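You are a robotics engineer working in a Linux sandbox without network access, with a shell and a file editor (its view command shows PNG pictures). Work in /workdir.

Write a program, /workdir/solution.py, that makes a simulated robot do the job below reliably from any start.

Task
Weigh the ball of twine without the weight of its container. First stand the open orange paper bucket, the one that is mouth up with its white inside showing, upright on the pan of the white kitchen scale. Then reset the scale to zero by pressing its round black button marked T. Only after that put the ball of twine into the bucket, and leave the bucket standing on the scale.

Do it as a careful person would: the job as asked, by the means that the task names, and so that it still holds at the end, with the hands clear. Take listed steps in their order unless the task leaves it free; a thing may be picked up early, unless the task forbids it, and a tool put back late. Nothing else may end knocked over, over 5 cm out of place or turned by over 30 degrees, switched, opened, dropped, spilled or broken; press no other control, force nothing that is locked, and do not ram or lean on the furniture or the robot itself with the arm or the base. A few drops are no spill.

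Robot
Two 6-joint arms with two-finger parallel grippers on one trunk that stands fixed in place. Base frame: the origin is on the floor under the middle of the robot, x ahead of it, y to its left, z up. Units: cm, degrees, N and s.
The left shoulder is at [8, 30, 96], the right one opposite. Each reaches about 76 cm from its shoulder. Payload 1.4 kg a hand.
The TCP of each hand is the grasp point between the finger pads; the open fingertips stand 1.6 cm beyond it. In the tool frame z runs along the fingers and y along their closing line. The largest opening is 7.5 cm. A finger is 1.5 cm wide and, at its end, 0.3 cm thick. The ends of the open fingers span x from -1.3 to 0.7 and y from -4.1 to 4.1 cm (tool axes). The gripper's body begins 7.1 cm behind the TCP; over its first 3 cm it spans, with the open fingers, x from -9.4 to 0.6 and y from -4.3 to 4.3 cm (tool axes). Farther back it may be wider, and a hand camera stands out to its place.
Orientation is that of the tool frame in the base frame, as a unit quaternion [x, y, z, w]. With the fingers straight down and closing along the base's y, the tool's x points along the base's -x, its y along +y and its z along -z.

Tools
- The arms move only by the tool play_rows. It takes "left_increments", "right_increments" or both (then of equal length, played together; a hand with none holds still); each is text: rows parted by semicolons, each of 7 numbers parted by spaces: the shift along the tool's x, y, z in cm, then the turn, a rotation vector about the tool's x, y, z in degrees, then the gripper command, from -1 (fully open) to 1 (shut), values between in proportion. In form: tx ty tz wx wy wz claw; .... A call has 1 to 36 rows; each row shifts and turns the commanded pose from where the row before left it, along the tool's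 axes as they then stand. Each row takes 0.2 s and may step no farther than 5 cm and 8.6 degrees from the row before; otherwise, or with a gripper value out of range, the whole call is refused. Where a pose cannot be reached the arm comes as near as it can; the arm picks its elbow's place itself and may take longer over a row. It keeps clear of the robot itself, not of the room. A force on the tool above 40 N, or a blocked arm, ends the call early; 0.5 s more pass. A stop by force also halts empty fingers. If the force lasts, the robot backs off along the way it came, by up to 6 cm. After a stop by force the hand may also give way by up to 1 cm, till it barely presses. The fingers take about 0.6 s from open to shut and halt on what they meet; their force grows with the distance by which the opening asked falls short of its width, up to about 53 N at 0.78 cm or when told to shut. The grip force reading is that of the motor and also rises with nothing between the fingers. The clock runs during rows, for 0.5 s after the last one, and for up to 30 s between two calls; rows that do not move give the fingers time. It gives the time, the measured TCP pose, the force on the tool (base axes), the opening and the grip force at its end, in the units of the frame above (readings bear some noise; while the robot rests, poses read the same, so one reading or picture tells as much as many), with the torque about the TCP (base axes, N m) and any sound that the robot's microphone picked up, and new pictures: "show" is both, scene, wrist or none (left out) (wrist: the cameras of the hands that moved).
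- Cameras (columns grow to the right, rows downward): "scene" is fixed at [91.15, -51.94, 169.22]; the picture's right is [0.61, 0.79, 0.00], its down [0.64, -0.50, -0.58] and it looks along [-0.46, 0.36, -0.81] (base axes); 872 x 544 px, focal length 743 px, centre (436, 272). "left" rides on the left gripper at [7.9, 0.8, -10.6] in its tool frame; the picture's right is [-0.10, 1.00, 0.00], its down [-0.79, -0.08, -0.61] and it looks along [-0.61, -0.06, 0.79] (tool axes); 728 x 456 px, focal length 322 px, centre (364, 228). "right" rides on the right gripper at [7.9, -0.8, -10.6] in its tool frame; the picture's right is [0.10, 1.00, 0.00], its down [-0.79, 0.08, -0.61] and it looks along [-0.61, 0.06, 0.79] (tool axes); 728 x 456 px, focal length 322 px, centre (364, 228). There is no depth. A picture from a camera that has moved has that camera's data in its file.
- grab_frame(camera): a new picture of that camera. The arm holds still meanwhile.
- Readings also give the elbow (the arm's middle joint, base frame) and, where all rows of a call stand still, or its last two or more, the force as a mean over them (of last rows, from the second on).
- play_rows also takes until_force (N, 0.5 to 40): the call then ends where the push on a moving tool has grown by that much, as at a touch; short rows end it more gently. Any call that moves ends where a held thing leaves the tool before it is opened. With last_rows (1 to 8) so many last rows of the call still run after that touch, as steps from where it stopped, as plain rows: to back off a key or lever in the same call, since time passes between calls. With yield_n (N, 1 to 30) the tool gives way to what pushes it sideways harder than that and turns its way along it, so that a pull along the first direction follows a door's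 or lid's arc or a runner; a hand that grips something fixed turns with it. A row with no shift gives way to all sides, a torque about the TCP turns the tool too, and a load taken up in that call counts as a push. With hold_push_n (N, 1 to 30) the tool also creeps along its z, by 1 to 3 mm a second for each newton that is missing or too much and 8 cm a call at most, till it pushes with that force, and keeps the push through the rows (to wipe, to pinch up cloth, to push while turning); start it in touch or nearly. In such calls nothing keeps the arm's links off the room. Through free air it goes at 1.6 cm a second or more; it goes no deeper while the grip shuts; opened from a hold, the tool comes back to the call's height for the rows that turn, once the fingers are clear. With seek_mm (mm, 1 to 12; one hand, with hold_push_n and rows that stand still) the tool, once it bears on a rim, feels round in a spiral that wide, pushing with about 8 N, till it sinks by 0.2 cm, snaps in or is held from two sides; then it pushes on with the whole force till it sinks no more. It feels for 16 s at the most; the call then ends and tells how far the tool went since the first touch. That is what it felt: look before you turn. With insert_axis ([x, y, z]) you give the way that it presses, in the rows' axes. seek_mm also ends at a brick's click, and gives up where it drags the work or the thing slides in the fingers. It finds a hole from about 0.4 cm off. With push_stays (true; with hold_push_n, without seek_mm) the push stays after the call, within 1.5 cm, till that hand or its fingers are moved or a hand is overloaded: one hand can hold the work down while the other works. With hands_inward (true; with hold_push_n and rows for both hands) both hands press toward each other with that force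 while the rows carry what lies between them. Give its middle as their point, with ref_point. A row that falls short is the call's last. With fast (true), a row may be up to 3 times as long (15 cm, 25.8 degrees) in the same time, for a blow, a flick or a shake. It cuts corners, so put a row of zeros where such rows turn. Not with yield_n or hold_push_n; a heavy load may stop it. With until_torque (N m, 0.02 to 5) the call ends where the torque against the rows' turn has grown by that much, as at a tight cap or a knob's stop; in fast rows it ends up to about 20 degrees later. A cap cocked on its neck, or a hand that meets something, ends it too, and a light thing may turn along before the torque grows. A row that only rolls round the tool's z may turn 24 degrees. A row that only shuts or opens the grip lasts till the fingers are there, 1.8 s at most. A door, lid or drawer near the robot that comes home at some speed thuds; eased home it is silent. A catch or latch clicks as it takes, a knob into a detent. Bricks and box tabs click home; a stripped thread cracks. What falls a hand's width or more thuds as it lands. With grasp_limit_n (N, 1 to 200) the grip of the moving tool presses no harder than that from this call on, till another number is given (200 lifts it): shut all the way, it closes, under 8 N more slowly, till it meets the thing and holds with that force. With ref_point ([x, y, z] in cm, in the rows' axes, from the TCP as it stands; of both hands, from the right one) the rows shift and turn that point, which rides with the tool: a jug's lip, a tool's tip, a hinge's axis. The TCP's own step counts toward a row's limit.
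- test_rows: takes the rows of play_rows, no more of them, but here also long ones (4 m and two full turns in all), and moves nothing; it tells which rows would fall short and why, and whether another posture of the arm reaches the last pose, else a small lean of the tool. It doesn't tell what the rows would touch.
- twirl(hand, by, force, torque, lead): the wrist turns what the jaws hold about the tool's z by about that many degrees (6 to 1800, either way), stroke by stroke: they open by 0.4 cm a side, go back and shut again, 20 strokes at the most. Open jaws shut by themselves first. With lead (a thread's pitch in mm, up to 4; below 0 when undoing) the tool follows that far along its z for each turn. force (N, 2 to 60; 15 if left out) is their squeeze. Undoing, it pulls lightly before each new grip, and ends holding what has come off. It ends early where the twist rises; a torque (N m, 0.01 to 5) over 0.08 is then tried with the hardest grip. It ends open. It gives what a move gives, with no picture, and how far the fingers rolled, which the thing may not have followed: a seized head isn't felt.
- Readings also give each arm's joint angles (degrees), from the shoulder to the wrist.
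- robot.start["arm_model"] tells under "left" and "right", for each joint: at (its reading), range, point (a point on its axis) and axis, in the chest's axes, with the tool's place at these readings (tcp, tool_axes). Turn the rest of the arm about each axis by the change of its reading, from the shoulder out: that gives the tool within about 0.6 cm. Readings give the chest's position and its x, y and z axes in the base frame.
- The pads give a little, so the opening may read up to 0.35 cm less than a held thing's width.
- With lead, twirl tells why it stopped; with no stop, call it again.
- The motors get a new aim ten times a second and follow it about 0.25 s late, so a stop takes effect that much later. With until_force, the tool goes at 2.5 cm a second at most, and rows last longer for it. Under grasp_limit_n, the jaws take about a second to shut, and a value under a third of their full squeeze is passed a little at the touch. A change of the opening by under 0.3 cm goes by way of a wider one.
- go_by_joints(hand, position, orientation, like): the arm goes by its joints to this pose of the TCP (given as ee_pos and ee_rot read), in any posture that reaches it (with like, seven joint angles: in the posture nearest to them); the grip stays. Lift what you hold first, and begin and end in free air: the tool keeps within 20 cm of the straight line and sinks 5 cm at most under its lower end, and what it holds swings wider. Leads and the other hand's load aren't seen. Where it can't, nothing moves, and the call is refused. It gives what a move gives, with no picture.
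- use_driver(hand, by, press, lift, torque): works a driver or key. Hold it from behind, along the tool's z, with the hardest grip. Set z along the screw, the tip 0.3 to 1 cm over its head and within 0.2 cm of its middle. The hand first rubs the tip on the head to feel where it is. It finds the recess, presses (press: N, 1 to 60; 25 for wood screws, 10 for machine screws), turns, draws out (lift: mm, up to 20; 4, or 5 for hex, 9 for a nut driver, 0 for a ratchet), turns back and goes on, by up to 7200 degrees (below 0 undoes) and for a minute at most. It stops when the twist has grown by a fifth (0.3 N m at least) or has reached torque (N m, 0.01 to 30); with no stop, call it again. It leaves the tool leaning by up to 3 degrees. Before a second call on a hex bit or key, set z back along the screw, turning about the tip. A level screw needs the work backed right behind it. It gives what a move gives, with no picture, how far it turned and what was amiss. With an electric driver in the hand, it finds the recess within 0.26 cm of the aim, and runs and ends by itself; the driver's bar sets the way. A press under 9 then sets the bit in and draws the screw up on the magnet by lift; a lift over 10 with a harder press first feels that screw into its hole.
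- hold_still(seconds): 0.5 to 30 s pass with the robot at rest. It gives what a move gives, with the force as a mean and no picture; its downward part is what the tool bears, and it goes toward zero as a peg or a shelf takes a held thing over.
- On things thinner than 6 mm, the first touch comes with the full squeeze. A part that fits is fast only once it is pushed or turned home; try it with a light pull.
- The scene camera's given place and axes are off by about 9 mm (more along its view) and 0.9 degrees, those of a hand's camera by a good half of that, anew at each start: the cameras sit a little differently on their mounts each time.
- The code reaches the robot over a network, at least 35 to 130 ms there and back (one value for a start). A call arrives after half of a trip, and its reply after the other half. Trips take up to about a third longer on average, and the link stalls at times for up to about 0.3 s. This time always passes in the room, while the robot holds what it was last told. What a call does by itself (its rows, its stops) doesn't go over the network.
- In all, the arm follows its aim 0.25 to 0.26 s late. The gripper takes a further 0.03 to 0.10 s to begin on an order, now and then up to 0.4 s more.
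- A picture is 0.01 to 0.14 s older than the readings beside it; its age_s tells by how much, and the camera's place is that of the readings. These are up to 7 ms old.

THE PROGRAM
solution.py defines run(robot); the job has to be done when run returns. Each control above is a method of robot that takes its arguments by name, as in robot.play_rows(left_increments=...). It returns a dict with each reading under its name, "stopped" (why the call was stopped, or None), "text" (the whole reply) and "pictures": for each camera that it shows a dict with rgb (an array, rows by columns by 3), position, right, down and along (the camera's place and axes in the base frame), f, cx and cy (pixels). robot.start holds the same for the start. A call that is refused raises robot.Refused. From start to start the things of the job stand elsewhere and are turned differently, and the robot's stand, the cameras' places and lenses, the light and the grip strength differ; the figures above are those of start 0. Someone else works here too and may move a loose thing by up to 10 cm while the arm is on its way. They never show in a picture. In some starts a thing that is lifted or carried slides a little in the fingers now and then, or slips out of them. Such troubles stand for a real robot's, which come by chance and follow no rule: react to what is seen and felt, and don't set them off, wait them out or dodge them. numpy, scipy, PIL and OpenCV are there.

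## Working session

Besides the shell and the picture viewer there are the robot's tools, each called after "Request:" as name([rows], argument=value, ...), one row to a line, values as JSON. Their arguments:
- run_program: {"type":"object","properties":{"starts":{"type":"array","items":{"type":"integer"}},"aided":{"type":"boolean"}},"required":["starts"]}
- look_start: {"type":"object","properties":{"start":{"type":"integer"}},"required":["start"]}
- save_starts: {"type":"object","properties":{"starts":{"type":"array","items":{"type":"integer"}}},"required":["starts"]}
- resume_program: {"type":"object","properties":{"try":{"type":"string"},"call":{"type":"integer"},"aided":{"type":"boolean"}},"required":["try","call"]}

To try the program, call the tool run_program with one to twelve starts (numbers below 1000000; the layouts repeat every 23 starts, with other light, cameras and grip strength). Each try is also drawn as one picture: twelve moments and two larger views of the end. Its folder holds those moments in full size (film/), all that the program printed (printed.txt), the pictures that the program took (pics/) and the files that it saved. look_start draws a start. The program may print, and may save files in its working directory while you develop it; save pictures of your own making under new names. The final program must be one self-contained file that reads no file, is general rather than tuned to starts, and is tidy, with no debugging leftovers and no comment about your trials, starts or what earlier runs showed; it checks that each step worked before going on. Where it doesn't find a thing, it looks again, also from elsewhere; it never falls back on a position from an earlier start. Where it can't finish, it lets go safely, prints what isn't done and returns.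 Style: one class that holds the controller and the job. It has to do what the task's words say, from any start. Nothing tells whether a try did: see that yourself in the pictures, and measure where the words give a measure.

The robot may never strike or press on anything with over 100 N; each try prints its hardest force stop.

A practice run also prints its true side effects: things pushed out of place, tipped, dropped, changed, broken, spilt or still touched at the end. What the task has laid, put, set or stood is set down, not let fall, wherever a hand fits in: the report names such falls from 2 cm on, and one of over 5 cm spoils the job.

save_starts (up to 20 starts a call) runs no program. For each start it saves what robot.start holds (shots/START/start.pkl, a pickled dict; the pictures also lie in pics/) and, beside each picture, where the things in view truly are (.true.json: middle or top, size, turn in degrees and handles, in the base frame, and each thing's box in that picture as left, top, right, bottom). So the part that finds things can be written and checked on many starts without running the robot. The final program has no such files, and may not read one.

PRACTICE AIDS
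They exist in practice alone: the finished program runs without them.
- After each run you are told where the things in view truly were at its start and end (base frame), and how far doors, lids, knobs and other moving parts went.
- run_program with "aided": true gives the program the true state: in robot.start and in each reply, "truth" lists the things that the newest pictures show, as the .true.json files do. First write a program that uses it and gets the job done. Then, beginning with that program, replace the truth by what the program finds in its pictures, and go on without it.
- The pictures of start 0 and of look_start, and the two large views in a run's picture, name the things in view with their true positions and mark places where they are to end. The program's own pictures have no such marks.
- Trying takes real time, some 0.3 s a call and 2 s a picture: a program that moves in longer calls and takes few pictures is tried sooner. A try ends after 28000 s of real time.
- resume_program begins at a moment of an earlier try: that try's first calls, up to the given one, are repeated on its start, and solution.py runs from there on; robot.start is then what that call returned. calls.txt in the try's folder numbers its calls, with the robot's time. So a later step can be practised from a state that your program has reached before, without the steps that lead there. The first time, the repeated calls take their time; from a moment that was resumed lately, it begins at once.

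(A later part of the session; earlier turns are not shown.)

```bash
cd /workdir && cut -c1-200 runs/009_start7/printed.txt | sed -n 1,100p
```

```text
   1.3 l rise [39.7 29.9 97. ] tilt 0 err [-0.1 -0.1 -0.5] r0.9 F[-4. -0. -2.] gap 7.49 
   2.5 r rise [ 39.9 -30.   97. ] tilt 1 err [-0.1 -0.  -0.5] r0.9 F[-3.  0. -3.] gap 7.49 
       bucket [ 68.4 -17.8  76.3] q0.76 [0.89 0.86 0.68 1.   0.77] lean 0.6 slant [-0. -0.] true-err [ 1.  -0.6  1.3] tilt 0 
       scale [60.9  9.9 75.4] q0.89 [0.96 1.   1.  ] lean 0.4 slant [ 0. -0.] true-err [0.9 0.4 0.4] tilt 0 
       ball [61.  36.2 74. ] q0.86 [0.89 1.  ] lean 0.1 slant [-0. -0.] true-err [ 0.6  2.7 -1. ] tilt 0 
== advance {'placed': False, 'presses': 0, 'tared': False} cpu 7
  10.2 l reach<park [32.4 35.6 98. ] tilt 10 err [ 0.1 -0.1 -0.1] r0.4 F[4. 1. 3.] gap 7.49 
  12.9 r reach<watch<locate [47.  -1.  99.4] tilt 25 err [ 0.  -0.1  0.3] r0.7 F[-10.  -8.  -6.] gap 7.49 
   look v01 right [ 0.02  0.13 -0.15] 0.86
       scale [60.3  9.9 75.8] q0.93 [1. 1. 1.] lean 0.5 slant [ 3.3 -1.1] true-err [0.3 0.4 0.8] tilt 0 
       shows_load False
       bucket [56.3  8.6 77. ] q0.13 [0.   0.45 0.   0.   0.12] lean 0.1 slant [0. 0.] true-err [-11.   25.8   2. ] tilt 0 REJECTED
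  15.9 r reach<watch<locate [ 55.6 -20.7  99.8] tilt 30 err [-0.   0.1  0.3] r0.3 F[ 0. -0.  0.] gap 7.49 
   look v02 right [ 0.03  0.13 -0.15] 0.91
       bucket [ 67.5 -17.6  75.9] q0.80 [0.83 1.   0.79 1.   0.76] lean 0.6 slant [ 2.6 -1.6] true-err [ 0.2 -0.4  0.9] tilt 0 
  18.4 l reach<watch<locate [37.8 19.1 98.7] tilt 35 err [0.  0.  0.1] r0.3 F[2. 1. 3.] gap 7.49 
   look v03 left [0.11 0.46 0.48] 0.85
       scale [60.1  9.6 74.8] q0.92 [1.   1.   0.99] lean 0.5 slant [-0.4  1.6] true-err [ 0.1  0.1 -0.2] tilt 0 
  20.5 r reach<take_bucket<place_bucket [ 64.2 -26.6  95.4] tilt 56 err [0.1 0.  0.5] r1.0 F[-4.  1.  0.] gap 4.9 
   look v04 right
       bucket [ 63.8 -19.4  75.8] q0.28 [0.   0.47 0.   0.   0.  ] lean 0.6 slant [-2.2  2.4] true-err [-8.4 -6.7  0.8] tilt 0 REJECTED
== advance {'placed': False, 'presses': 0, 'tared': False} cpu 9
  22.8 l reach<park [32.4 35.6 98. ] tilt 10 err [-0.2 -0.2  0. ] r0.4 F[-5. -2. -2.] gap 7.49 
  23.7 r rise<watch<locate [ 64.2 -26.6  97. ] tilt 56 err [-0.1  0.  -0.5] r0.8 F[-7. -0. -4.] gap 4.9 
  26.6 r reach<watch<locate [46.3 -1.3 98.8] tilt 25 err [-0.1 -0.1  0.3] r0.6 F[-10.  -8.  -4.] gap 7.47 
   look v05 right [ 0.03  0.13 -0.15] 0.91
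       scale [60.3  9.9 75.8] q0.93 [1. 1. 1.] lean 0.5 slant [ 3.3 -1.1] true-err [0.3 0.4 0.8] tilt 0 
       shows_load False
       bucket [57.1  7.2 77.3] q0.15 [0.   0.51 0.   0.   0.26] lean 0.0 slant [-0.  0.] true-err [-15.   19.8   2.3] tilt 0 REJECTED
  29.7 r reach<watch<locate [ 54.7 -20.5  99.3] tilt 30 err [-0.2  0.   0.1] r0.3 F[-12.  -2.  -5.] gap 7.47 
   look v06 right [ 0.03  0.13 -0.15] 0.91
       bucket [ 67.9 -16.8  76.6] q0.11 [0.06 0.18 0.29 0.   0.  ] lean 0.6 slant [ 0.9 -0. ] true-err [-4.2 -4.1  1.6] tilt 0 REJECTED
       bucket [ 72.2 -13.   75.8] q0.78 [0.93 0.82 0.71 1.   0.95] lean 0.1 slant [ 2.1 -2.1] true-err [ 0.  -0.5  0.8] tilt 0 
  31.4 r reach<watch<locate [ 58.3 -16.9  98.1] tilt 35 err [-0.2 -0.3  0.2] r0.3 F[-10.  -2.  -3.] gap 7.47 
   look v07 right [ 0.03  0.13 -0.15] 0.91
       bucket [ 72.1 -12.5  76. ] q0.79 [0.93 0.88 0.71 1.   0.9 ] lean 0.2 slant [ 2.5 -1.9] true-err [-0.  0.  1.] tilt 0 
  33.7 l reach<watch<locate [37.8 19.1 98.7] tilt 35 err [-0.1 -0.1  0.1] r0.5 F[0. 1. 1.] gap 7.49 
   look v08 left [0.11 0.46 0.48] 0.85
       scale [60.2  9.6 74.8] q0.93 [1. 1. 1.] lean 0.5 slant [-0.4  1.6] true-err [ 0.2  0.1 -0.2] tilt 0 
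  35.6 r reach<take_bucket<place_bucket [ 67.8 -21.2  95.5] tilt 55 err [-0.1  0.2  1. ] r1.0 F[-3.  0.  2.] gap 4.87 
   look v09 right
       bucket [ 72.2 -12.7  76.1] q0.82 [0.93 1.   0.72 0.   0.  ] lean 0.2 slant [ 2.4 -2.5] true-err [ 0.1 -0.2  1.1] tilt 0 
  37.8 r take_bucket<place_bucket [ 72.9 -21.   88.7] tilt 56 err [-0.1  0.2  0.7] r0.8 F[1. 0. 0.] gap 4.87 
  38.6 r nudge<take_bucket<place_bucket [ 73.  -21.2  88.4] tilt 56 err [-0.1  0.2  0.7] r0.6 F[-6. -0. -0.] gap 4.87 
  42.2 r nudge<grip<take_bucket [ 73.  -21.2  88.4] tilt 56 err [0.2 0.6 0.9] r2.0 F[3. 1. 2.] gap 0.42 
  43.9 r take_bucket<place_bucket [ 72.9 -21.   93. ] tilt 56 err [-0.1  0.1  0.1] r0.5 F[ 3.  1. -1.] gap 0.41 
  48.0 r reach<place_bucket [63.8  1.9 93.3] tilt 55 err [ 2.1 -4.9  1.4] r9.9 F[-9. -9. -1.] gap 0.47 
   look v10 left [0.11 0.46 0.48] 0.85
       scale [58.9 13.7 74.7] q0.91 [1. 1. 1.] lean 0.5 slant [-0.4  1.3] true-err [ 0.2  0.1 -0.3] tilt 0 
       bucket [64.5  2.6 78.7] q0.81 [0.83 0.89 0.84 1.   1.  ] lean 13.0 slant [-0.  0.] true-err [ 0.1 -0.9 -0.5] tilt 12 
  50.9 r nudge<place_bucket [59.5 13.4 93.3] tilt 55 err [ 0.8 -1.1  2.4] r3.6 F[-4. -6.  2.] gap 0.39 ('STOP', None, ['row 9 (row 9: the arm is stretched; short by 1.3 cm and 0.0 degrees)'])
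   look v11 left [0.11 0.46 0.48] 0.85
       scale [58.3 13.4 74.8] q0.77 [0.7 1.  1. ] lean 0.5 slant [0.9 0.3] true-err [-0.4 -0.2 -0.2] tilt 0 
       bucket [56.8 16.5 76.8] q0.78 [0.9  0.81 0.79 1.   0.94] lean 6.9 slant [0.  0.1] true-err [-0.4 -0.1 -0.5] tilt 7 
  52.7 r nudge<place_bucket [63.   9.5 97.6] tilt 59 err [-3.2  1.4 -6.2] r7.1 F[ 2.  2. -4.] gap 0.39 ('STOP', None, ['row 2 (row 2: the arm is stretched; short by 1.5 cm and 0.0 degrees)'])
   look v12 left [0.11 0.46 0.48] 0.85
       scale [58.5 13.6 74.8] q0.82 [0.8 1.  1. ] lean 0.5 slant [0.4 0.8] true-err [-0.2 -0.  -0.2] tilt 0 
       bucket [58.2 16.9 79.5] q0.80 [1.   0.83 0.71 1.   0.97] lean 6.8 slant [ 0. -0.] true-err [-0.3 -0.1 -0.6] tilt 7 
  54.3 r nudge<place_bucket [61.5  7.8 91.4] tilt 52 err [0.4 0.5 1.3] r3.0 F[8. 7. 2.] gap 0.39 
   look v13 left [0.11 0.46 0.47] 0.9
       scale [58.6 13.6 74.7] q0.86 [0.9 1.  1. ] lean 0.5 slant [0.1 0.7] true-err [-0.1  0.  -0.3] tilt 0 
       bucket [58.5 14.4 78.1] q0.66 [1.   0.19 0.71 1.   0.97] lean 7.3 slant [0. 0.] true-err [-1.2  0.4  0.6] tilt 6 
  56.1 r nudge<place_bucket [62.8  7.3 91.8] tilt 52 err [0.5 0.4 3.9] r5.6 F[-7. -4.  0.] gap 0.39 ('STOP', None, ['row 2 (row 2: the arm is stretched; short by 0.4 cm and 0.0 degrees)'])
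   look v14 left [0.11 0.46 0.47] 0.9
       scale [58.4 13.6 74.7] q0.91 [1. 1. 1.] lean 0.5 slant [0.4 0.3] true-err [-0.3 -0.  -0.3] tilt 0 
       bucket [59.3 12.6 77. ] q0.81 [1.   0.75 0.84 1.   0.99] lean 6.8 slant [0. 0.] true-err [-0.5 -0.  -0.6] tilt 7 
  57.5 r nudge<place_bucket [63.6  9.  97.2] tilt 57 err [-0.8 -1.6 -3.8] r3.4 F[-13.  -9.  -2.] gap 0.39 ('STOP', None, ['row 1 (row 1: the arm is stretched; short by 0.9 cm and 0.0 degrees)'])
  58.9 r nudge<place_bucket [62.8  7.4 90.5] tilt 54 err [ 0.1  0.2 -0.4] r0.3 F[12. 10.  1.] gap 0.39 
  60.0 r nudge<grip<let_go [62.8  7.4 90.5] tilt 54 err [0.4 0.4 0.3] r1.2 F[ 8.  4. -0.] gap 4.83 
  61.2 r nudge<let_go<place_bucket [62.8  7.4 97. ] tilt 54 err [ 0.3  0.2 -1.3] r3.0 F[-8. -6. -1.] gap 4.83 ('STOP', None, ['row 3 (row 3: the arm is stretched; short by 0.6 cm and 0.0 degrees)'])
== advance {'placed': False, 'presses': 0, 'tared': False} cpu 13
  63.0 l reach<park [32.4 35.6 98. ] tilt 10 err [-0.1 -0.1  0. ] r0.5 F[-4. -2. -3.] gap 7.49 
  63.9 r rise<watch<locate [61.4  6.6 97. ] tilt 57 err [-0.1 -0.1 -2.5] r3.3 F[13. 10.  1.] gap 4.83 
  65.8 r reach<watch<locate [45.2  1.8 98.7] tilt 25 err [ 0.4 -0.  -1.1] r1.7 F[-3. -2. -2.] gap 7.49 
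   look v15 right [ 0.03  0.13 -0.15] 0.91
       scale [58.8 14.1 75.7] q0.85 [0.88 1.   1.  ] lean 0.6 slant [ 3.2 -0.7] true-err [0.1 0.5 0.7] tilt 0 
       shows_load True
       bucket [61.2 14.7 77.6] q0.83 [1.   0.95 0.69 1.   0.99] lean 0.1 slant [ 0. -0.] true-err [-0.3  0.2  0.8] tilt 0 
  69.9 r reach<press_tare [48.   3.8 95.3] tilt 22 err [-0.  -0.1 -1.4] r2.1 F[-7. -4. -2.] gap 1.08 
  71.7 r reach<hover<press_tare [51.2  6.4 84.1] tilt 22 err [-0.3 -0.4 -0.5] r1.5 F[-8. -6. -1.] gap 0.02 
   look v16 right
       scale [59.2 14.5 76.1] q0.80 [0.92 0.86 1.  ] lean 0.7 slant [ 1.9 -1.7] true-err [0.5 0.9 1.1] tilt 0 
  73.0 r reach<hover<press_tare [51.5  6.9 81.5] tilt 22 err [-0.2 -0.5 -0.3] r1.2 F[-8. -7.  2.] gap 0.02 
  73.9 r nudge<reach<hover [51.7  7.3 81.8] tilt 22 err [ 0.1 -0.5 -0.3] r0.7 F[-7. -4.  1.] gap 0.02 
  74.7 r nudge<reach<hover [51.5  7.4 81.8] tilt 22 err [ 0.2 -0.4 -0.2] r0.5 F[2. 1. 1.] gap 0.02 
   look v17 right
       scale [59.  14.7 76.2] q0.80 [1.   0.79 1.  ] lean 0.8 slant [ 3. -2.] true-err [0.3 1.1 1.2] tilt 0 
  75.8 r reach<hover<press_tare [51.3  7.  81.7] tilt 22 err [-0.3 -0.5 -1.6] r2.2 F[ 6.  4. -0.] gap 0.02 
  76.7 r nudge<reach<hover [51.5  7.5 82.9] tilt 22 err [-0.1 -0.5 -0.9] r1.3 F[-11.  -9.  -0.] gap 0.02 
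  77.5 r nudge<reach<hover [51.4  7.5 82.6] tilt 22 err [ 0.  -0.4 -0.5] r1.0 F[ 1. -1.  0.] gap 0.02 
  78.3 r nudge<reach<hover [51.3  7.5 82.2] tilt 22 err [-0.1 -0.5 -0.9] r1.5 F[ 4.  2. -1.] gap 0.02 
   look v18 right
       scale [59.  14.7 76.3] q0.79 [1.   0.79 1.  ] lean 0.8 slant [ 2.8 -2. ] true-err [0.3 1.1 1.3] tilt 0 
  80.2 r nudge<press_tare [51.4  7.6 79.9] tilt 22 err [ 0.1 -0.3  0.1] r0.4 F[-2. -2.  2.] gap 0.02 
  81.2 r nudge<press_tare [51.4  7.6 79.3] tilt 22 err [ 0.2 -0.2  0.3] r0.2 F[-4. -4.  4.] gap 0.02  ('heard', 'click')
   look v19 right
  82.4 r press_tare [51.3  7.5 82.2] tilt 22 err [-0.4 -0.7 -2.1] r2.5 F[-1. -2. -2.] gap 0.02 
  84.1 r press_tare [48.   3.8 95.3] tilt 22 err [-0.2 -0.  -1.8] r2.4 F[ 3.  1. -2.] gap 0.02 
== advance {'placed': True, 'presses': 1, 'tared': False} cpu 15
  85.0 r rise<watch<locate [48.   3.8 97. ] tilt 22 err [ 0.   0.  -0.8] r1.1 F[-5. -4. -2.] gap 0.02 
```

```bash
cd /workdir && cut -c1-200 runs/009_start21/printed.txt | sed -n 14,150p | grep -v "^   look"
```

```text
       bucket [ 49.5 -37.7  75. ] q0.70 [0.77 0.95 0.62 0.9  0.43] lean 0.2 slant [0.1 3.8] true-err [-0.   0.5  0. ] tilt 0 
  20.5 l reach<watch<locate [37.1  4.5 97.7] tilt 35 err [-0.1  0.4 -0. ] r0.6 F[-4.  4. -3.] gap 7.48 
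       scale [ 55.  -13.   75.3] q0.87 [0.93 0.99 0.92] lean 0.3 slant [-1.3 -2.4] true-err [-0.2 -0.8  0.3] tilt 0 
  22.7 r reach<take_bucket<place_bucket [ 43.1 -44.9  93.9] tilt 21 err [0.  0.1 0.5] r0.8 F[-2.  2.  1.] gap 4.9 
       bucket [ 48.8 -36.7  74.6] q0.71 [0.76 1.   0.59 0.96 0.  ] lean 0.2 slant [-0.2  2.3] true-err [ 0.4 -2.4 -0.4] tilt 0 
  24.1 r reach<take_bucket<place_bucket [ 42.6 -44.   93.5] tilt 21 err [-0.1 -0.1 -0.5] r1.0 F[ 5. -3. -0.] gap 4.9 
       bucket [ 47.2 -31.8  74.7] q0.73 [0.85 1.   0.67 1.   0.38] lean 0.3 slant [-0.4  2.1] true-err [-0.7  0.6 -0.3] tilt 0 
  25.5 r reach<take_bucket<place_bucket [ 41.9 -39.7  93.6] tilt 21 err [-0.  -0.2 -0.3] r0.5 F[ 4. -2. -0.] gap 4.9 
       bucket [ 47.4 -31.8  74.6] q0.67 [0.73 1.   0.38 0.9  0.45] lean 0.3 slant [-0.4  2.3] true-err [-0.5  0.6 -0.4] tilt 0 
  27.5 r take_bucket<place_bucket [ 47.1 -40.   86.6] tilt 21 err [-0.3 -0.   0.2] r0.4 F[-6.  1. -1.] gap 4.9 
  31.0 r nudge<grip<take_bucket [ 47.1 -40.   86.6] tilt 21 err [-0.1 -0.   0.2] r0.4 F[-2.  1.  1.] gap 0.26 
  32.7 r take_bucket<place_bucket [ 47.1 -40.   92.4] tilt 21 err [-0.3 -0.1 -0.9] r1.1 F[-3.  2. -4.] gap 0.26 
  36.3 r reach<place_bucket [ 56.3 -19.7  91.7] tilt 21 err [-0.2 -0.1  0.2] r0.5 F[-9. -2. -2.] gap 0.26 
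       scale [ 55.1 -13.1  75.5] q0.80 [0.82 0.97 0.92] lean 0.3 slant [-1. -2.] true-err [-0.1 -0.9  0.5] tilt 0 
       bucket [ 56.  -12.1  80.8] q0.77 [0.9 1.  0.6 1.  1. ] lean 2.5 slant [-0. -0.] true-err [-0.2 -0.7  0.5] tilt 2 
  38.5 r nudge<place_bucket [ 56.3 -19.7  87.6] tilt 21 err [ 0.1 -0.   0.9] r0.8 F[ 1. -1.  2.] gap 0.26 
  39.5 r nudge<grip<let_go [ 56.3 -19.7  87.6] tilt 21 err [ 0.  -0.1  0.5] r0.8 F[1. 0. 1.] gap 4.85 
  41.0 r nudge<let_go<place_bucket [ 56.3 -19.7  94.1] tilt 21 err [-0.2 -0.1 -0.6] r0.6 F[-7.  0. -3.] gap 4.85 
== advance {'placed': False, 'presses': 0, 'tared': False} cpu 11
  43.8 l reach<park [32.4 35.6 98. ] tilt 10 err [-0.  -0.3  0. ] r0.3 F[-6. -1. -4.] gap 7.48 
  44.8 r rise<watch<locate [ 54.3 -20.1  97. ] tilt 21 err [ 0.3 -0.  -0.3] r0.8 F[7. 1. 2.] gap 4.85 
  46.2 r reach<watch<locate [ 44.8 -17.3  99.1] tilt 15 err [ 0.2  0.2 -0.2] r0.6 F[6. 1. 2.] gap 7.48 
       scale [ 54.6 -12.2  74.6] q0.86 [0.89 1.   1.  ] lean 0.3 slant [-1.2  1. ] true-err [-0.5  0.  -0.4] tilt 0 
       shows_load True
       bucket [ 55.8 -11.4  76.5] q0.83 [0.87 0.93 0.92 1.   0.98] lean 1.8 slant [-0.  0.] true-err [-0.8 -0.1 -0.3] tilt 0 
  49.3 r reach<press_tare [ 45.5 -24.   94.4] tilt 22 err [-0.   0.1 -0.2] r0.7 F[ 5. -0.  1.] gap 2.36 
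  51.0 r reach<hover<press_tare [ 48.1 -20.8  83.2] tilt 22 err [0.2 0.  0.6] r0.9 F[-0. -0.  1.] gap 0.0 
       scale [ 54.6 -11.8  74.3] q0.80 [0.96 0.79 1.  ] lean 0.3 slant [-0.5  1.4] true-err [-0.6  0.4 -0.7] tilt 0 
  52.2 r reach<hover<press_tare [ 48.  -20.4  79.9] tilt 22 err [ 0.2 -0.   0.6] r1.0 F[-0. -1.  3.] gap 0.0 
  53.0 r nudge<reach<hover [ 47.9 -20.4  79.4] tilt 22 err [ 0.2 -0.1  0.6] r0.8 F[-0. -0.  1.] gap 0.0 
       scale [ 54.6 -11.8  74.4] q0.83 [0.97 0.88 1.  ] lean 0.4 slant [-0.8  1.6] true-err [-0.6  0.4 -0.6] tilt 0 
  54.9 r nudge<press_tare [ 47.7 -20.3  76.6] tilt 22 err [ 0.3 -0.1  1.2] r1.0 F[-2. -1.  6.] gap 0.0  ('heard', 'click')
  55.9 r press_tare [ 47.9 -20.4  79.4] tilt 22 err [-0.5 -0.  -0.8] r1.3 F[ 0. -0. -5.] gap 0.0 
  57.7 r press_tare [ 45.5 -24.   94.4] tilt 22 err [-0.   0.1 -0.7] r1.1 F[ 4.  1. -1.] gap 0.0 
== advance {'placed': True, 'presses': 1, 'tared': False} cpu 12
  58.5 r rise<watch<locate [ 45.5 -24.   97. ] tilt 22 err [-0.   0.1 -0.6] r1.1 F[ 3.  0. -1.] gap 0.0 
  60.9 r reach<watch<locate [ 46.1 -15.6  98.9] tilt 10 err [-0.1  0.   0.3] r0.6 F[-10.  -4.  -5.] gap 7.5 
       scale [ 54.6 -12.4  74.7] q0.87 [0.92 1.   1.  ] lean 0.4 slant [-0.6  0.6] true-err [-0.6 -0.2 -0.3] tilt 0 
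       shows_load False
       bucket [ 55.7 -11.7  76.5] q0.81 [0.76 1.   0.92 1.   0.95] lean 2.6 slant [-0.  0.] true-err [-0.8 -0.2 -0.3] tilt 0 
  63.4 r reach<watch<locate [ 29.1 -22.8  99.8] tilt 35 err [0.2 0.  0.1] r0.3 F[3. 2. 3.] gap 7.5 
       scale [ 54.9 -12.1  74. ] q0.85 [0.94 0.94 0.92] lean 0.4 slant [-1.6  1.9] true-err [-0.3  0.1 -1. ] tilt 0 
       shows_load False
       bucket [ 56.2 -11.3  75.8] q0.87 [1.   1.   0.79 1.   1.  ] lean 0.9 slant [-0.  0.] true-err [-0.6  0.1 -1. ] tilt 0 
  67.1 l reach<watch<locate [42.1 -0.1 98.1] tilt 25 err [0.1 0.3 0.3] r0.6 F[-7.  7. -4.] gap 7.48 
       scale [ 54.9 -13.1  75.3] q0.87 [0.94 1.   1.  ] lean 0.4 slant [-1.1 -2.3] true-err [-0.3 -0.9  0.3] tilt 0 
       shows_load False
       bucket [ 56.3 -12.   77.1] q0.81 [0.86 0.83 0.93 1.   1.  ] lean 0.8 slant [ 0. -0.] true-err [-0.4 -0.7  0.3] tilt 0 
  70.1 l reach<watch<locate [41.9 24.1 99.1] tilt 10 err [-0.1 -0.2 -0.3] r0.7 F[ 2. -2. -0.] gap 7.48 
       ball [51.8 21.7 74.8] q0.93 [1. 1.] lean 0.1 slant [-0.4 -2.6] true-err [-0.1  0.2 -0.2] tilt 0 
  71.5 l nudge<grip<take_ball [41.9 24.1 99.1] tilt 10 err [-0.1 -0.2 -0.3] r0.7 F[ 2. -1. -0.] gap 0.01 
  73.6 l reach<hover<take_ball [51.1 21.8 88.4] tilt 30 err [0.2 0.1 0.6] r0.4 F[-0.  1.  3.] gap 0.01 
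       ball [51.6 21.3 75.3] q0.93 [1. 1.] lean 0.2 slant [-0.4 -4.3] true-err [-0.3 -0.2  0.3] tilt 0 
  74.8 l reach<hover<take_ball [50.8 21.4 85.8] tilt 30 err [0.2 0.1 0.6] r0.3 F[1. 0. 3.] gap 0.01 
  75.6 l nudge<reach<hover [50.6 21.4 85.3] tilt 30 err [0.2 0.  0.5] r0.4 F[0. 0. 2.] gap 0.01 
       ball [51.9 21.2 75.1] q0.82 [0.83 1.  ] lean 0.3 slant [ 0.  -3.7] true-err [-0.  -0.4  0.1] tilt 0 
  77.8 l nudge<take_ball<put_ball [50.8 21.3 80.8] tilt 30 err [ 0.9 -0.1  1.9] r2.1 F[1. 1. 9.] gap 0.01 
  78.5 l nudge<take_ball<put_ball [50.8 21.3 81.4] tilt 30 err [ 0.9 -0.   1.4] r2.1 F[-1.  0.  5.] gap 0.01 
  84.5 l nudge<grip<take_ball [50.8 21.3 81.4] tilt 30 err [ 0.9 -0.   1.5] r2.3 F[0. 0. 1.] gap 0.17 
  86.3 l take_ball<put_ball [51.7 21.2 87. ] tilt 30 err [-0.6  0.2 -1.2] r2.1 F[ 6. -1. -4.] gap 0.2 
       ball [51.4 21.4 78.3] q0.88 [1. 0.] lean 0.8 slant [0.5 0.2] true-err [ 0.3 -0.3  0.4] tilt 4 
  90.6 l carry_ball<put_ball [ 53.6   3.7 101.8] tilt 36 err [-0.1  0.3 -0.7] r1.2 F[-10.   5.  -5.] gap 0.23 
       bucket [ 56.  -10.8  76. ] q0.84 [1.   0.94 0.73 1.   1.  ] lean 0.7 slant [-2.6  1.4] true-err [-0.7  0.5 -0.8] tilt 0 
  93.0 l carry_ball<lower_ball<put_ball [ 56.2 -12.  101.2] tilt 58 err [-0.2  0.5 -0.7] r2.1 F[-5.  4. -2.] gap 0.22 
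  95.6 l lower_ball<put_ball [ 56.7 -12.4  87.2] tilt 48 err [-0.2  0.4 -0. ] r1.1 F[ 1. -1.  1.] gap 0.26 
  97.1 l lower_ball<put_ball [ 57.  -12.8  84.4] tilt 48 err [ 0.3 -0.   1.8] r1.4 F[-4.  4.  3.] gap 0.24 
  97.9 l nudge<grip<lower_ball [ 57.  -12.8  84.4] tilt 48 err [ 0.4 -0.   1.8] r1.5 F[-8.  7.  2.] gap 0.01 
 100.5 l lower_ball<put_ball [ 56.2 -12.  101.2] tilt 58 err [-0.   0.3 -2.6] r3.4 F[ 4. -2. -2.] gap 0.01 
== advance {'placed': True, 'presses': 1, 'tared': True} cpu 14
 104.7 l reach<park [32.4 35.6 98. ] tilt 10 err [ 0.2  0.  -0.1] r0.3 F[ 0. -1. -2.] gap 0.34 
 106.8 r reach<watch<locate [ 44.6 -17.3  98.9] tilt 15 err [-0.2 -0.   0.1] r0.4 F[-2. -2. -1.] gap 7.5 
       scale [ 54.7 -12.2  74.6] q0.84 [0.85 1.   1.  ] lean 0.4 slant [-1.   1.1] true-err [-0.5 -0.  -0.4] tilt 0 
       shows_load False
       bucket [53.  -6.7 76.4] q0.78 [0.77 1.   0.73 1.   0.85] lean 1.8 slant [-0.  0.] true-err [-1.  -0.2 -0.4] tilt 0 
 109.0 r reach<watch<locate [ 44.1 -11.6 101.9] tilt 20 err [-0.1 -0.1  0.2] r0.6 F[-5. -2. -3.] gap 7.5 
       bucket [53.1 -7.3 76.3] q0.80 [0.76 1.   0.86 1.   0.75] lean 3.0 slant [-0.4  0.2] true-err [-0.8 -0.7 -0.5] tilt 0 
 112.9 l reach<watch<locate [36.9  4.3 97.5] tilt 35 err [-0.3  0.4 -0.5] r1.4 F[-4.  4. -4.] gap 0.42 
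       scale [ 56.5 -14.4  74. ] q0.34 [0.18 0.44 0.62] lean 0.4 slant [1.5 1.8] true-err [ 1.3 -2.2 -1. ] tilt 0 REJECTED
       scale [83.4 19.4 75.1] q0.42 [0.5  0.57 0.25] lean 0.1 slant [-2.7 -2. ] true-err [28.2 31.6  0.1] tilt 0 REJECTED
 119.6 l reach<park<hunt [32.4 35.6 98. ] tilt 10 err [-0.1 -0.1 -0.1] r0.5 F[ 2.  0. -0.] gap 0.46 
 122.3 r reach<park<hunt [ 32.4 -35.6  98. ] tilt 10 err [ 0.3  0.1 -0.1] r0.2 F[3. 0. 0.] gap 7.5 
       scale [ 52.5 -13.   75.6] q0.46 [0.59 0.29 0.  ] lean 0.0 slant [-0. -0.] true-err [-2.7 -0.8  0.6] tilt 0 REJECTED
 131.3 l reach<watch<hunt [ 38.5  30.8 101.6] tilt 10 err [-0.1  0.1  0. ] r0.6 F[-1. -0. -2.] gap 0.5 
       scale [72.6 32.  75.5] q0.42 [0.51 0.47 0.  ] lean 0.1 slant [ 0.2 -1.6] true-err [17.4 44.2  0.5] tilt 0 REJECTED
 138.6 l reach<watch<hunt [ 37.1   9.2 101.6] tilt 10 err [ 0.   0.1 -0.1] r0.5 F[-1.  2. -3.] gap 0.5 
       scale [ 55.4 -13.   75.3] q0.81 [0.78 1.   1.  ] lean 0.1 slant [-0.8 -0.9] true-err [ 0.2 -0.8  0.3] tilt 0 
 147.3 l reach<park<hunt [32.4 35.6 98. ] tilt 10 err [ 0.1  0.  -0.2] r0.7 F[-0. -2. -1.] gap 0.55 
 150.4 l reach<watch<locate [37.7  3.6 98.2] tilt 35 err [-0.3  0.5 -0.5] r1.7 F[-1. -1.  0.] gap 0.56 
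       scale [ 56.1 -13.1  74.7] q0.34 [0.11 0.45 0.68] lean 0.1 slant [0.3 1. ] true-err [ 0.9 -0.9 -0.3] tilt 0 REJECTED
       scale [84.2 20.6 75.1] q0.41 [0.56 0.52 0.17] lean 0.1 slant [-1.5 -1.4] true-err [29.  32.8  0.1] tilt 0 REJECTED
 156.1 l reach<park<hunt [32.4 35.6 98. ] tilt 10 err [-0.1 -0.1 -0.2] r0.5 F[ 2. -1. -1.] gap 0.58 
       scale [ 52.6 -12.8  75.5] q0.47 [0.6  0.29 0.  ] lean 0.0 slant [-0.  0.] true-err [-2.6 -0.6  0.5] tilt 0 REJECTED
 164.8 l reach<watch<hunt [ 38.5  30.8 101.6] tilt 10 err [-0.   0.1 -0.2] r0.7 F[ 1.  0. -2.] gap 0.6 
       scale [74.7 32.  75.6] q0.50 [0.57 0.83 0.  ] lean 0.0 slant [ 0.4 -0.7] true-err [19.5 44.2  0.6] tilt 0 REJECTED
 171.5 l reach<watch<hunt [ 37.1   9.2 101.6] tilt 10 err [ 0.1  0.1 -0.2] r0.5 F[-6.  5. -4.] gap 0.63 
       scale [ 55.5 -13.   75.2] q0.81 [0.78 1.   1.  ] lean 0.1 slant [-0.9 -0.8] true-err [ 0.3 -0.8  0.2] tilt 0 
 183.1 l reach<park<hunt [32.4 35.6 98. ] tilt 10 err [ 0.2 -0.1 -0. ] r0.9 F[ 3. -0.  1.] gap 0.67 
 186.2 l reach<watch<locate [ 37.4   4.  101.9] tilt 30 err [-0.1  0.3 -0.4] r1.4 F[-6.  5. -6.] gap 0.68 
       scale [ 55.5 -12.7  75. ] q0.33 [0.17 0.44 0.58] lean 0.1 slant [-0.2 -0.2] true-err [ 0.3 -0.5  0. ] tilt 0 REJECTED
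       scale [84.4 20.  75.5] q0.34 [0.39 0.36 0.33] lean 0.0 slant [ 0.3 -0.4] true-err [29.2 32.2  0.5] tilt 0 REJECTED
 193.6 l reach<park<hunt [32.4 35.6 98. ] tilt 10 err [-0.  -0.2 -0. ] r0.6 F[3. 1. 0.] gap 0.71 
       scale [ 52.7 -12.7  75.4] q0.44 [0.57 0.29 0.  ] lean 0.0 slant [-0.  0.] true-err [-2.5 -0.5  0.4] tilt 0 REJECTED
 202.2 l reach<watch<hunt [ 38.5  30.8 101.6] tilt 10 err [-0.   0.  -0.1] r0.5 F[-6.  1. -4.] gap 0.75 
       scale [71.  31.7 76.2] q0.40 [0.53 0.33 0.  ] lean 0.0 slant [ 0.3 -1.6] true-err [15.8 43.9  1.2] tilt 0 REJECTED
 210.0 l reach<watch<hunt [ 37.1   9.2 101.6] tilt 10 err [ 0.1  0.1 -0.1] r0.4 F[ 1.  0. -1.] gap 0.75 
```

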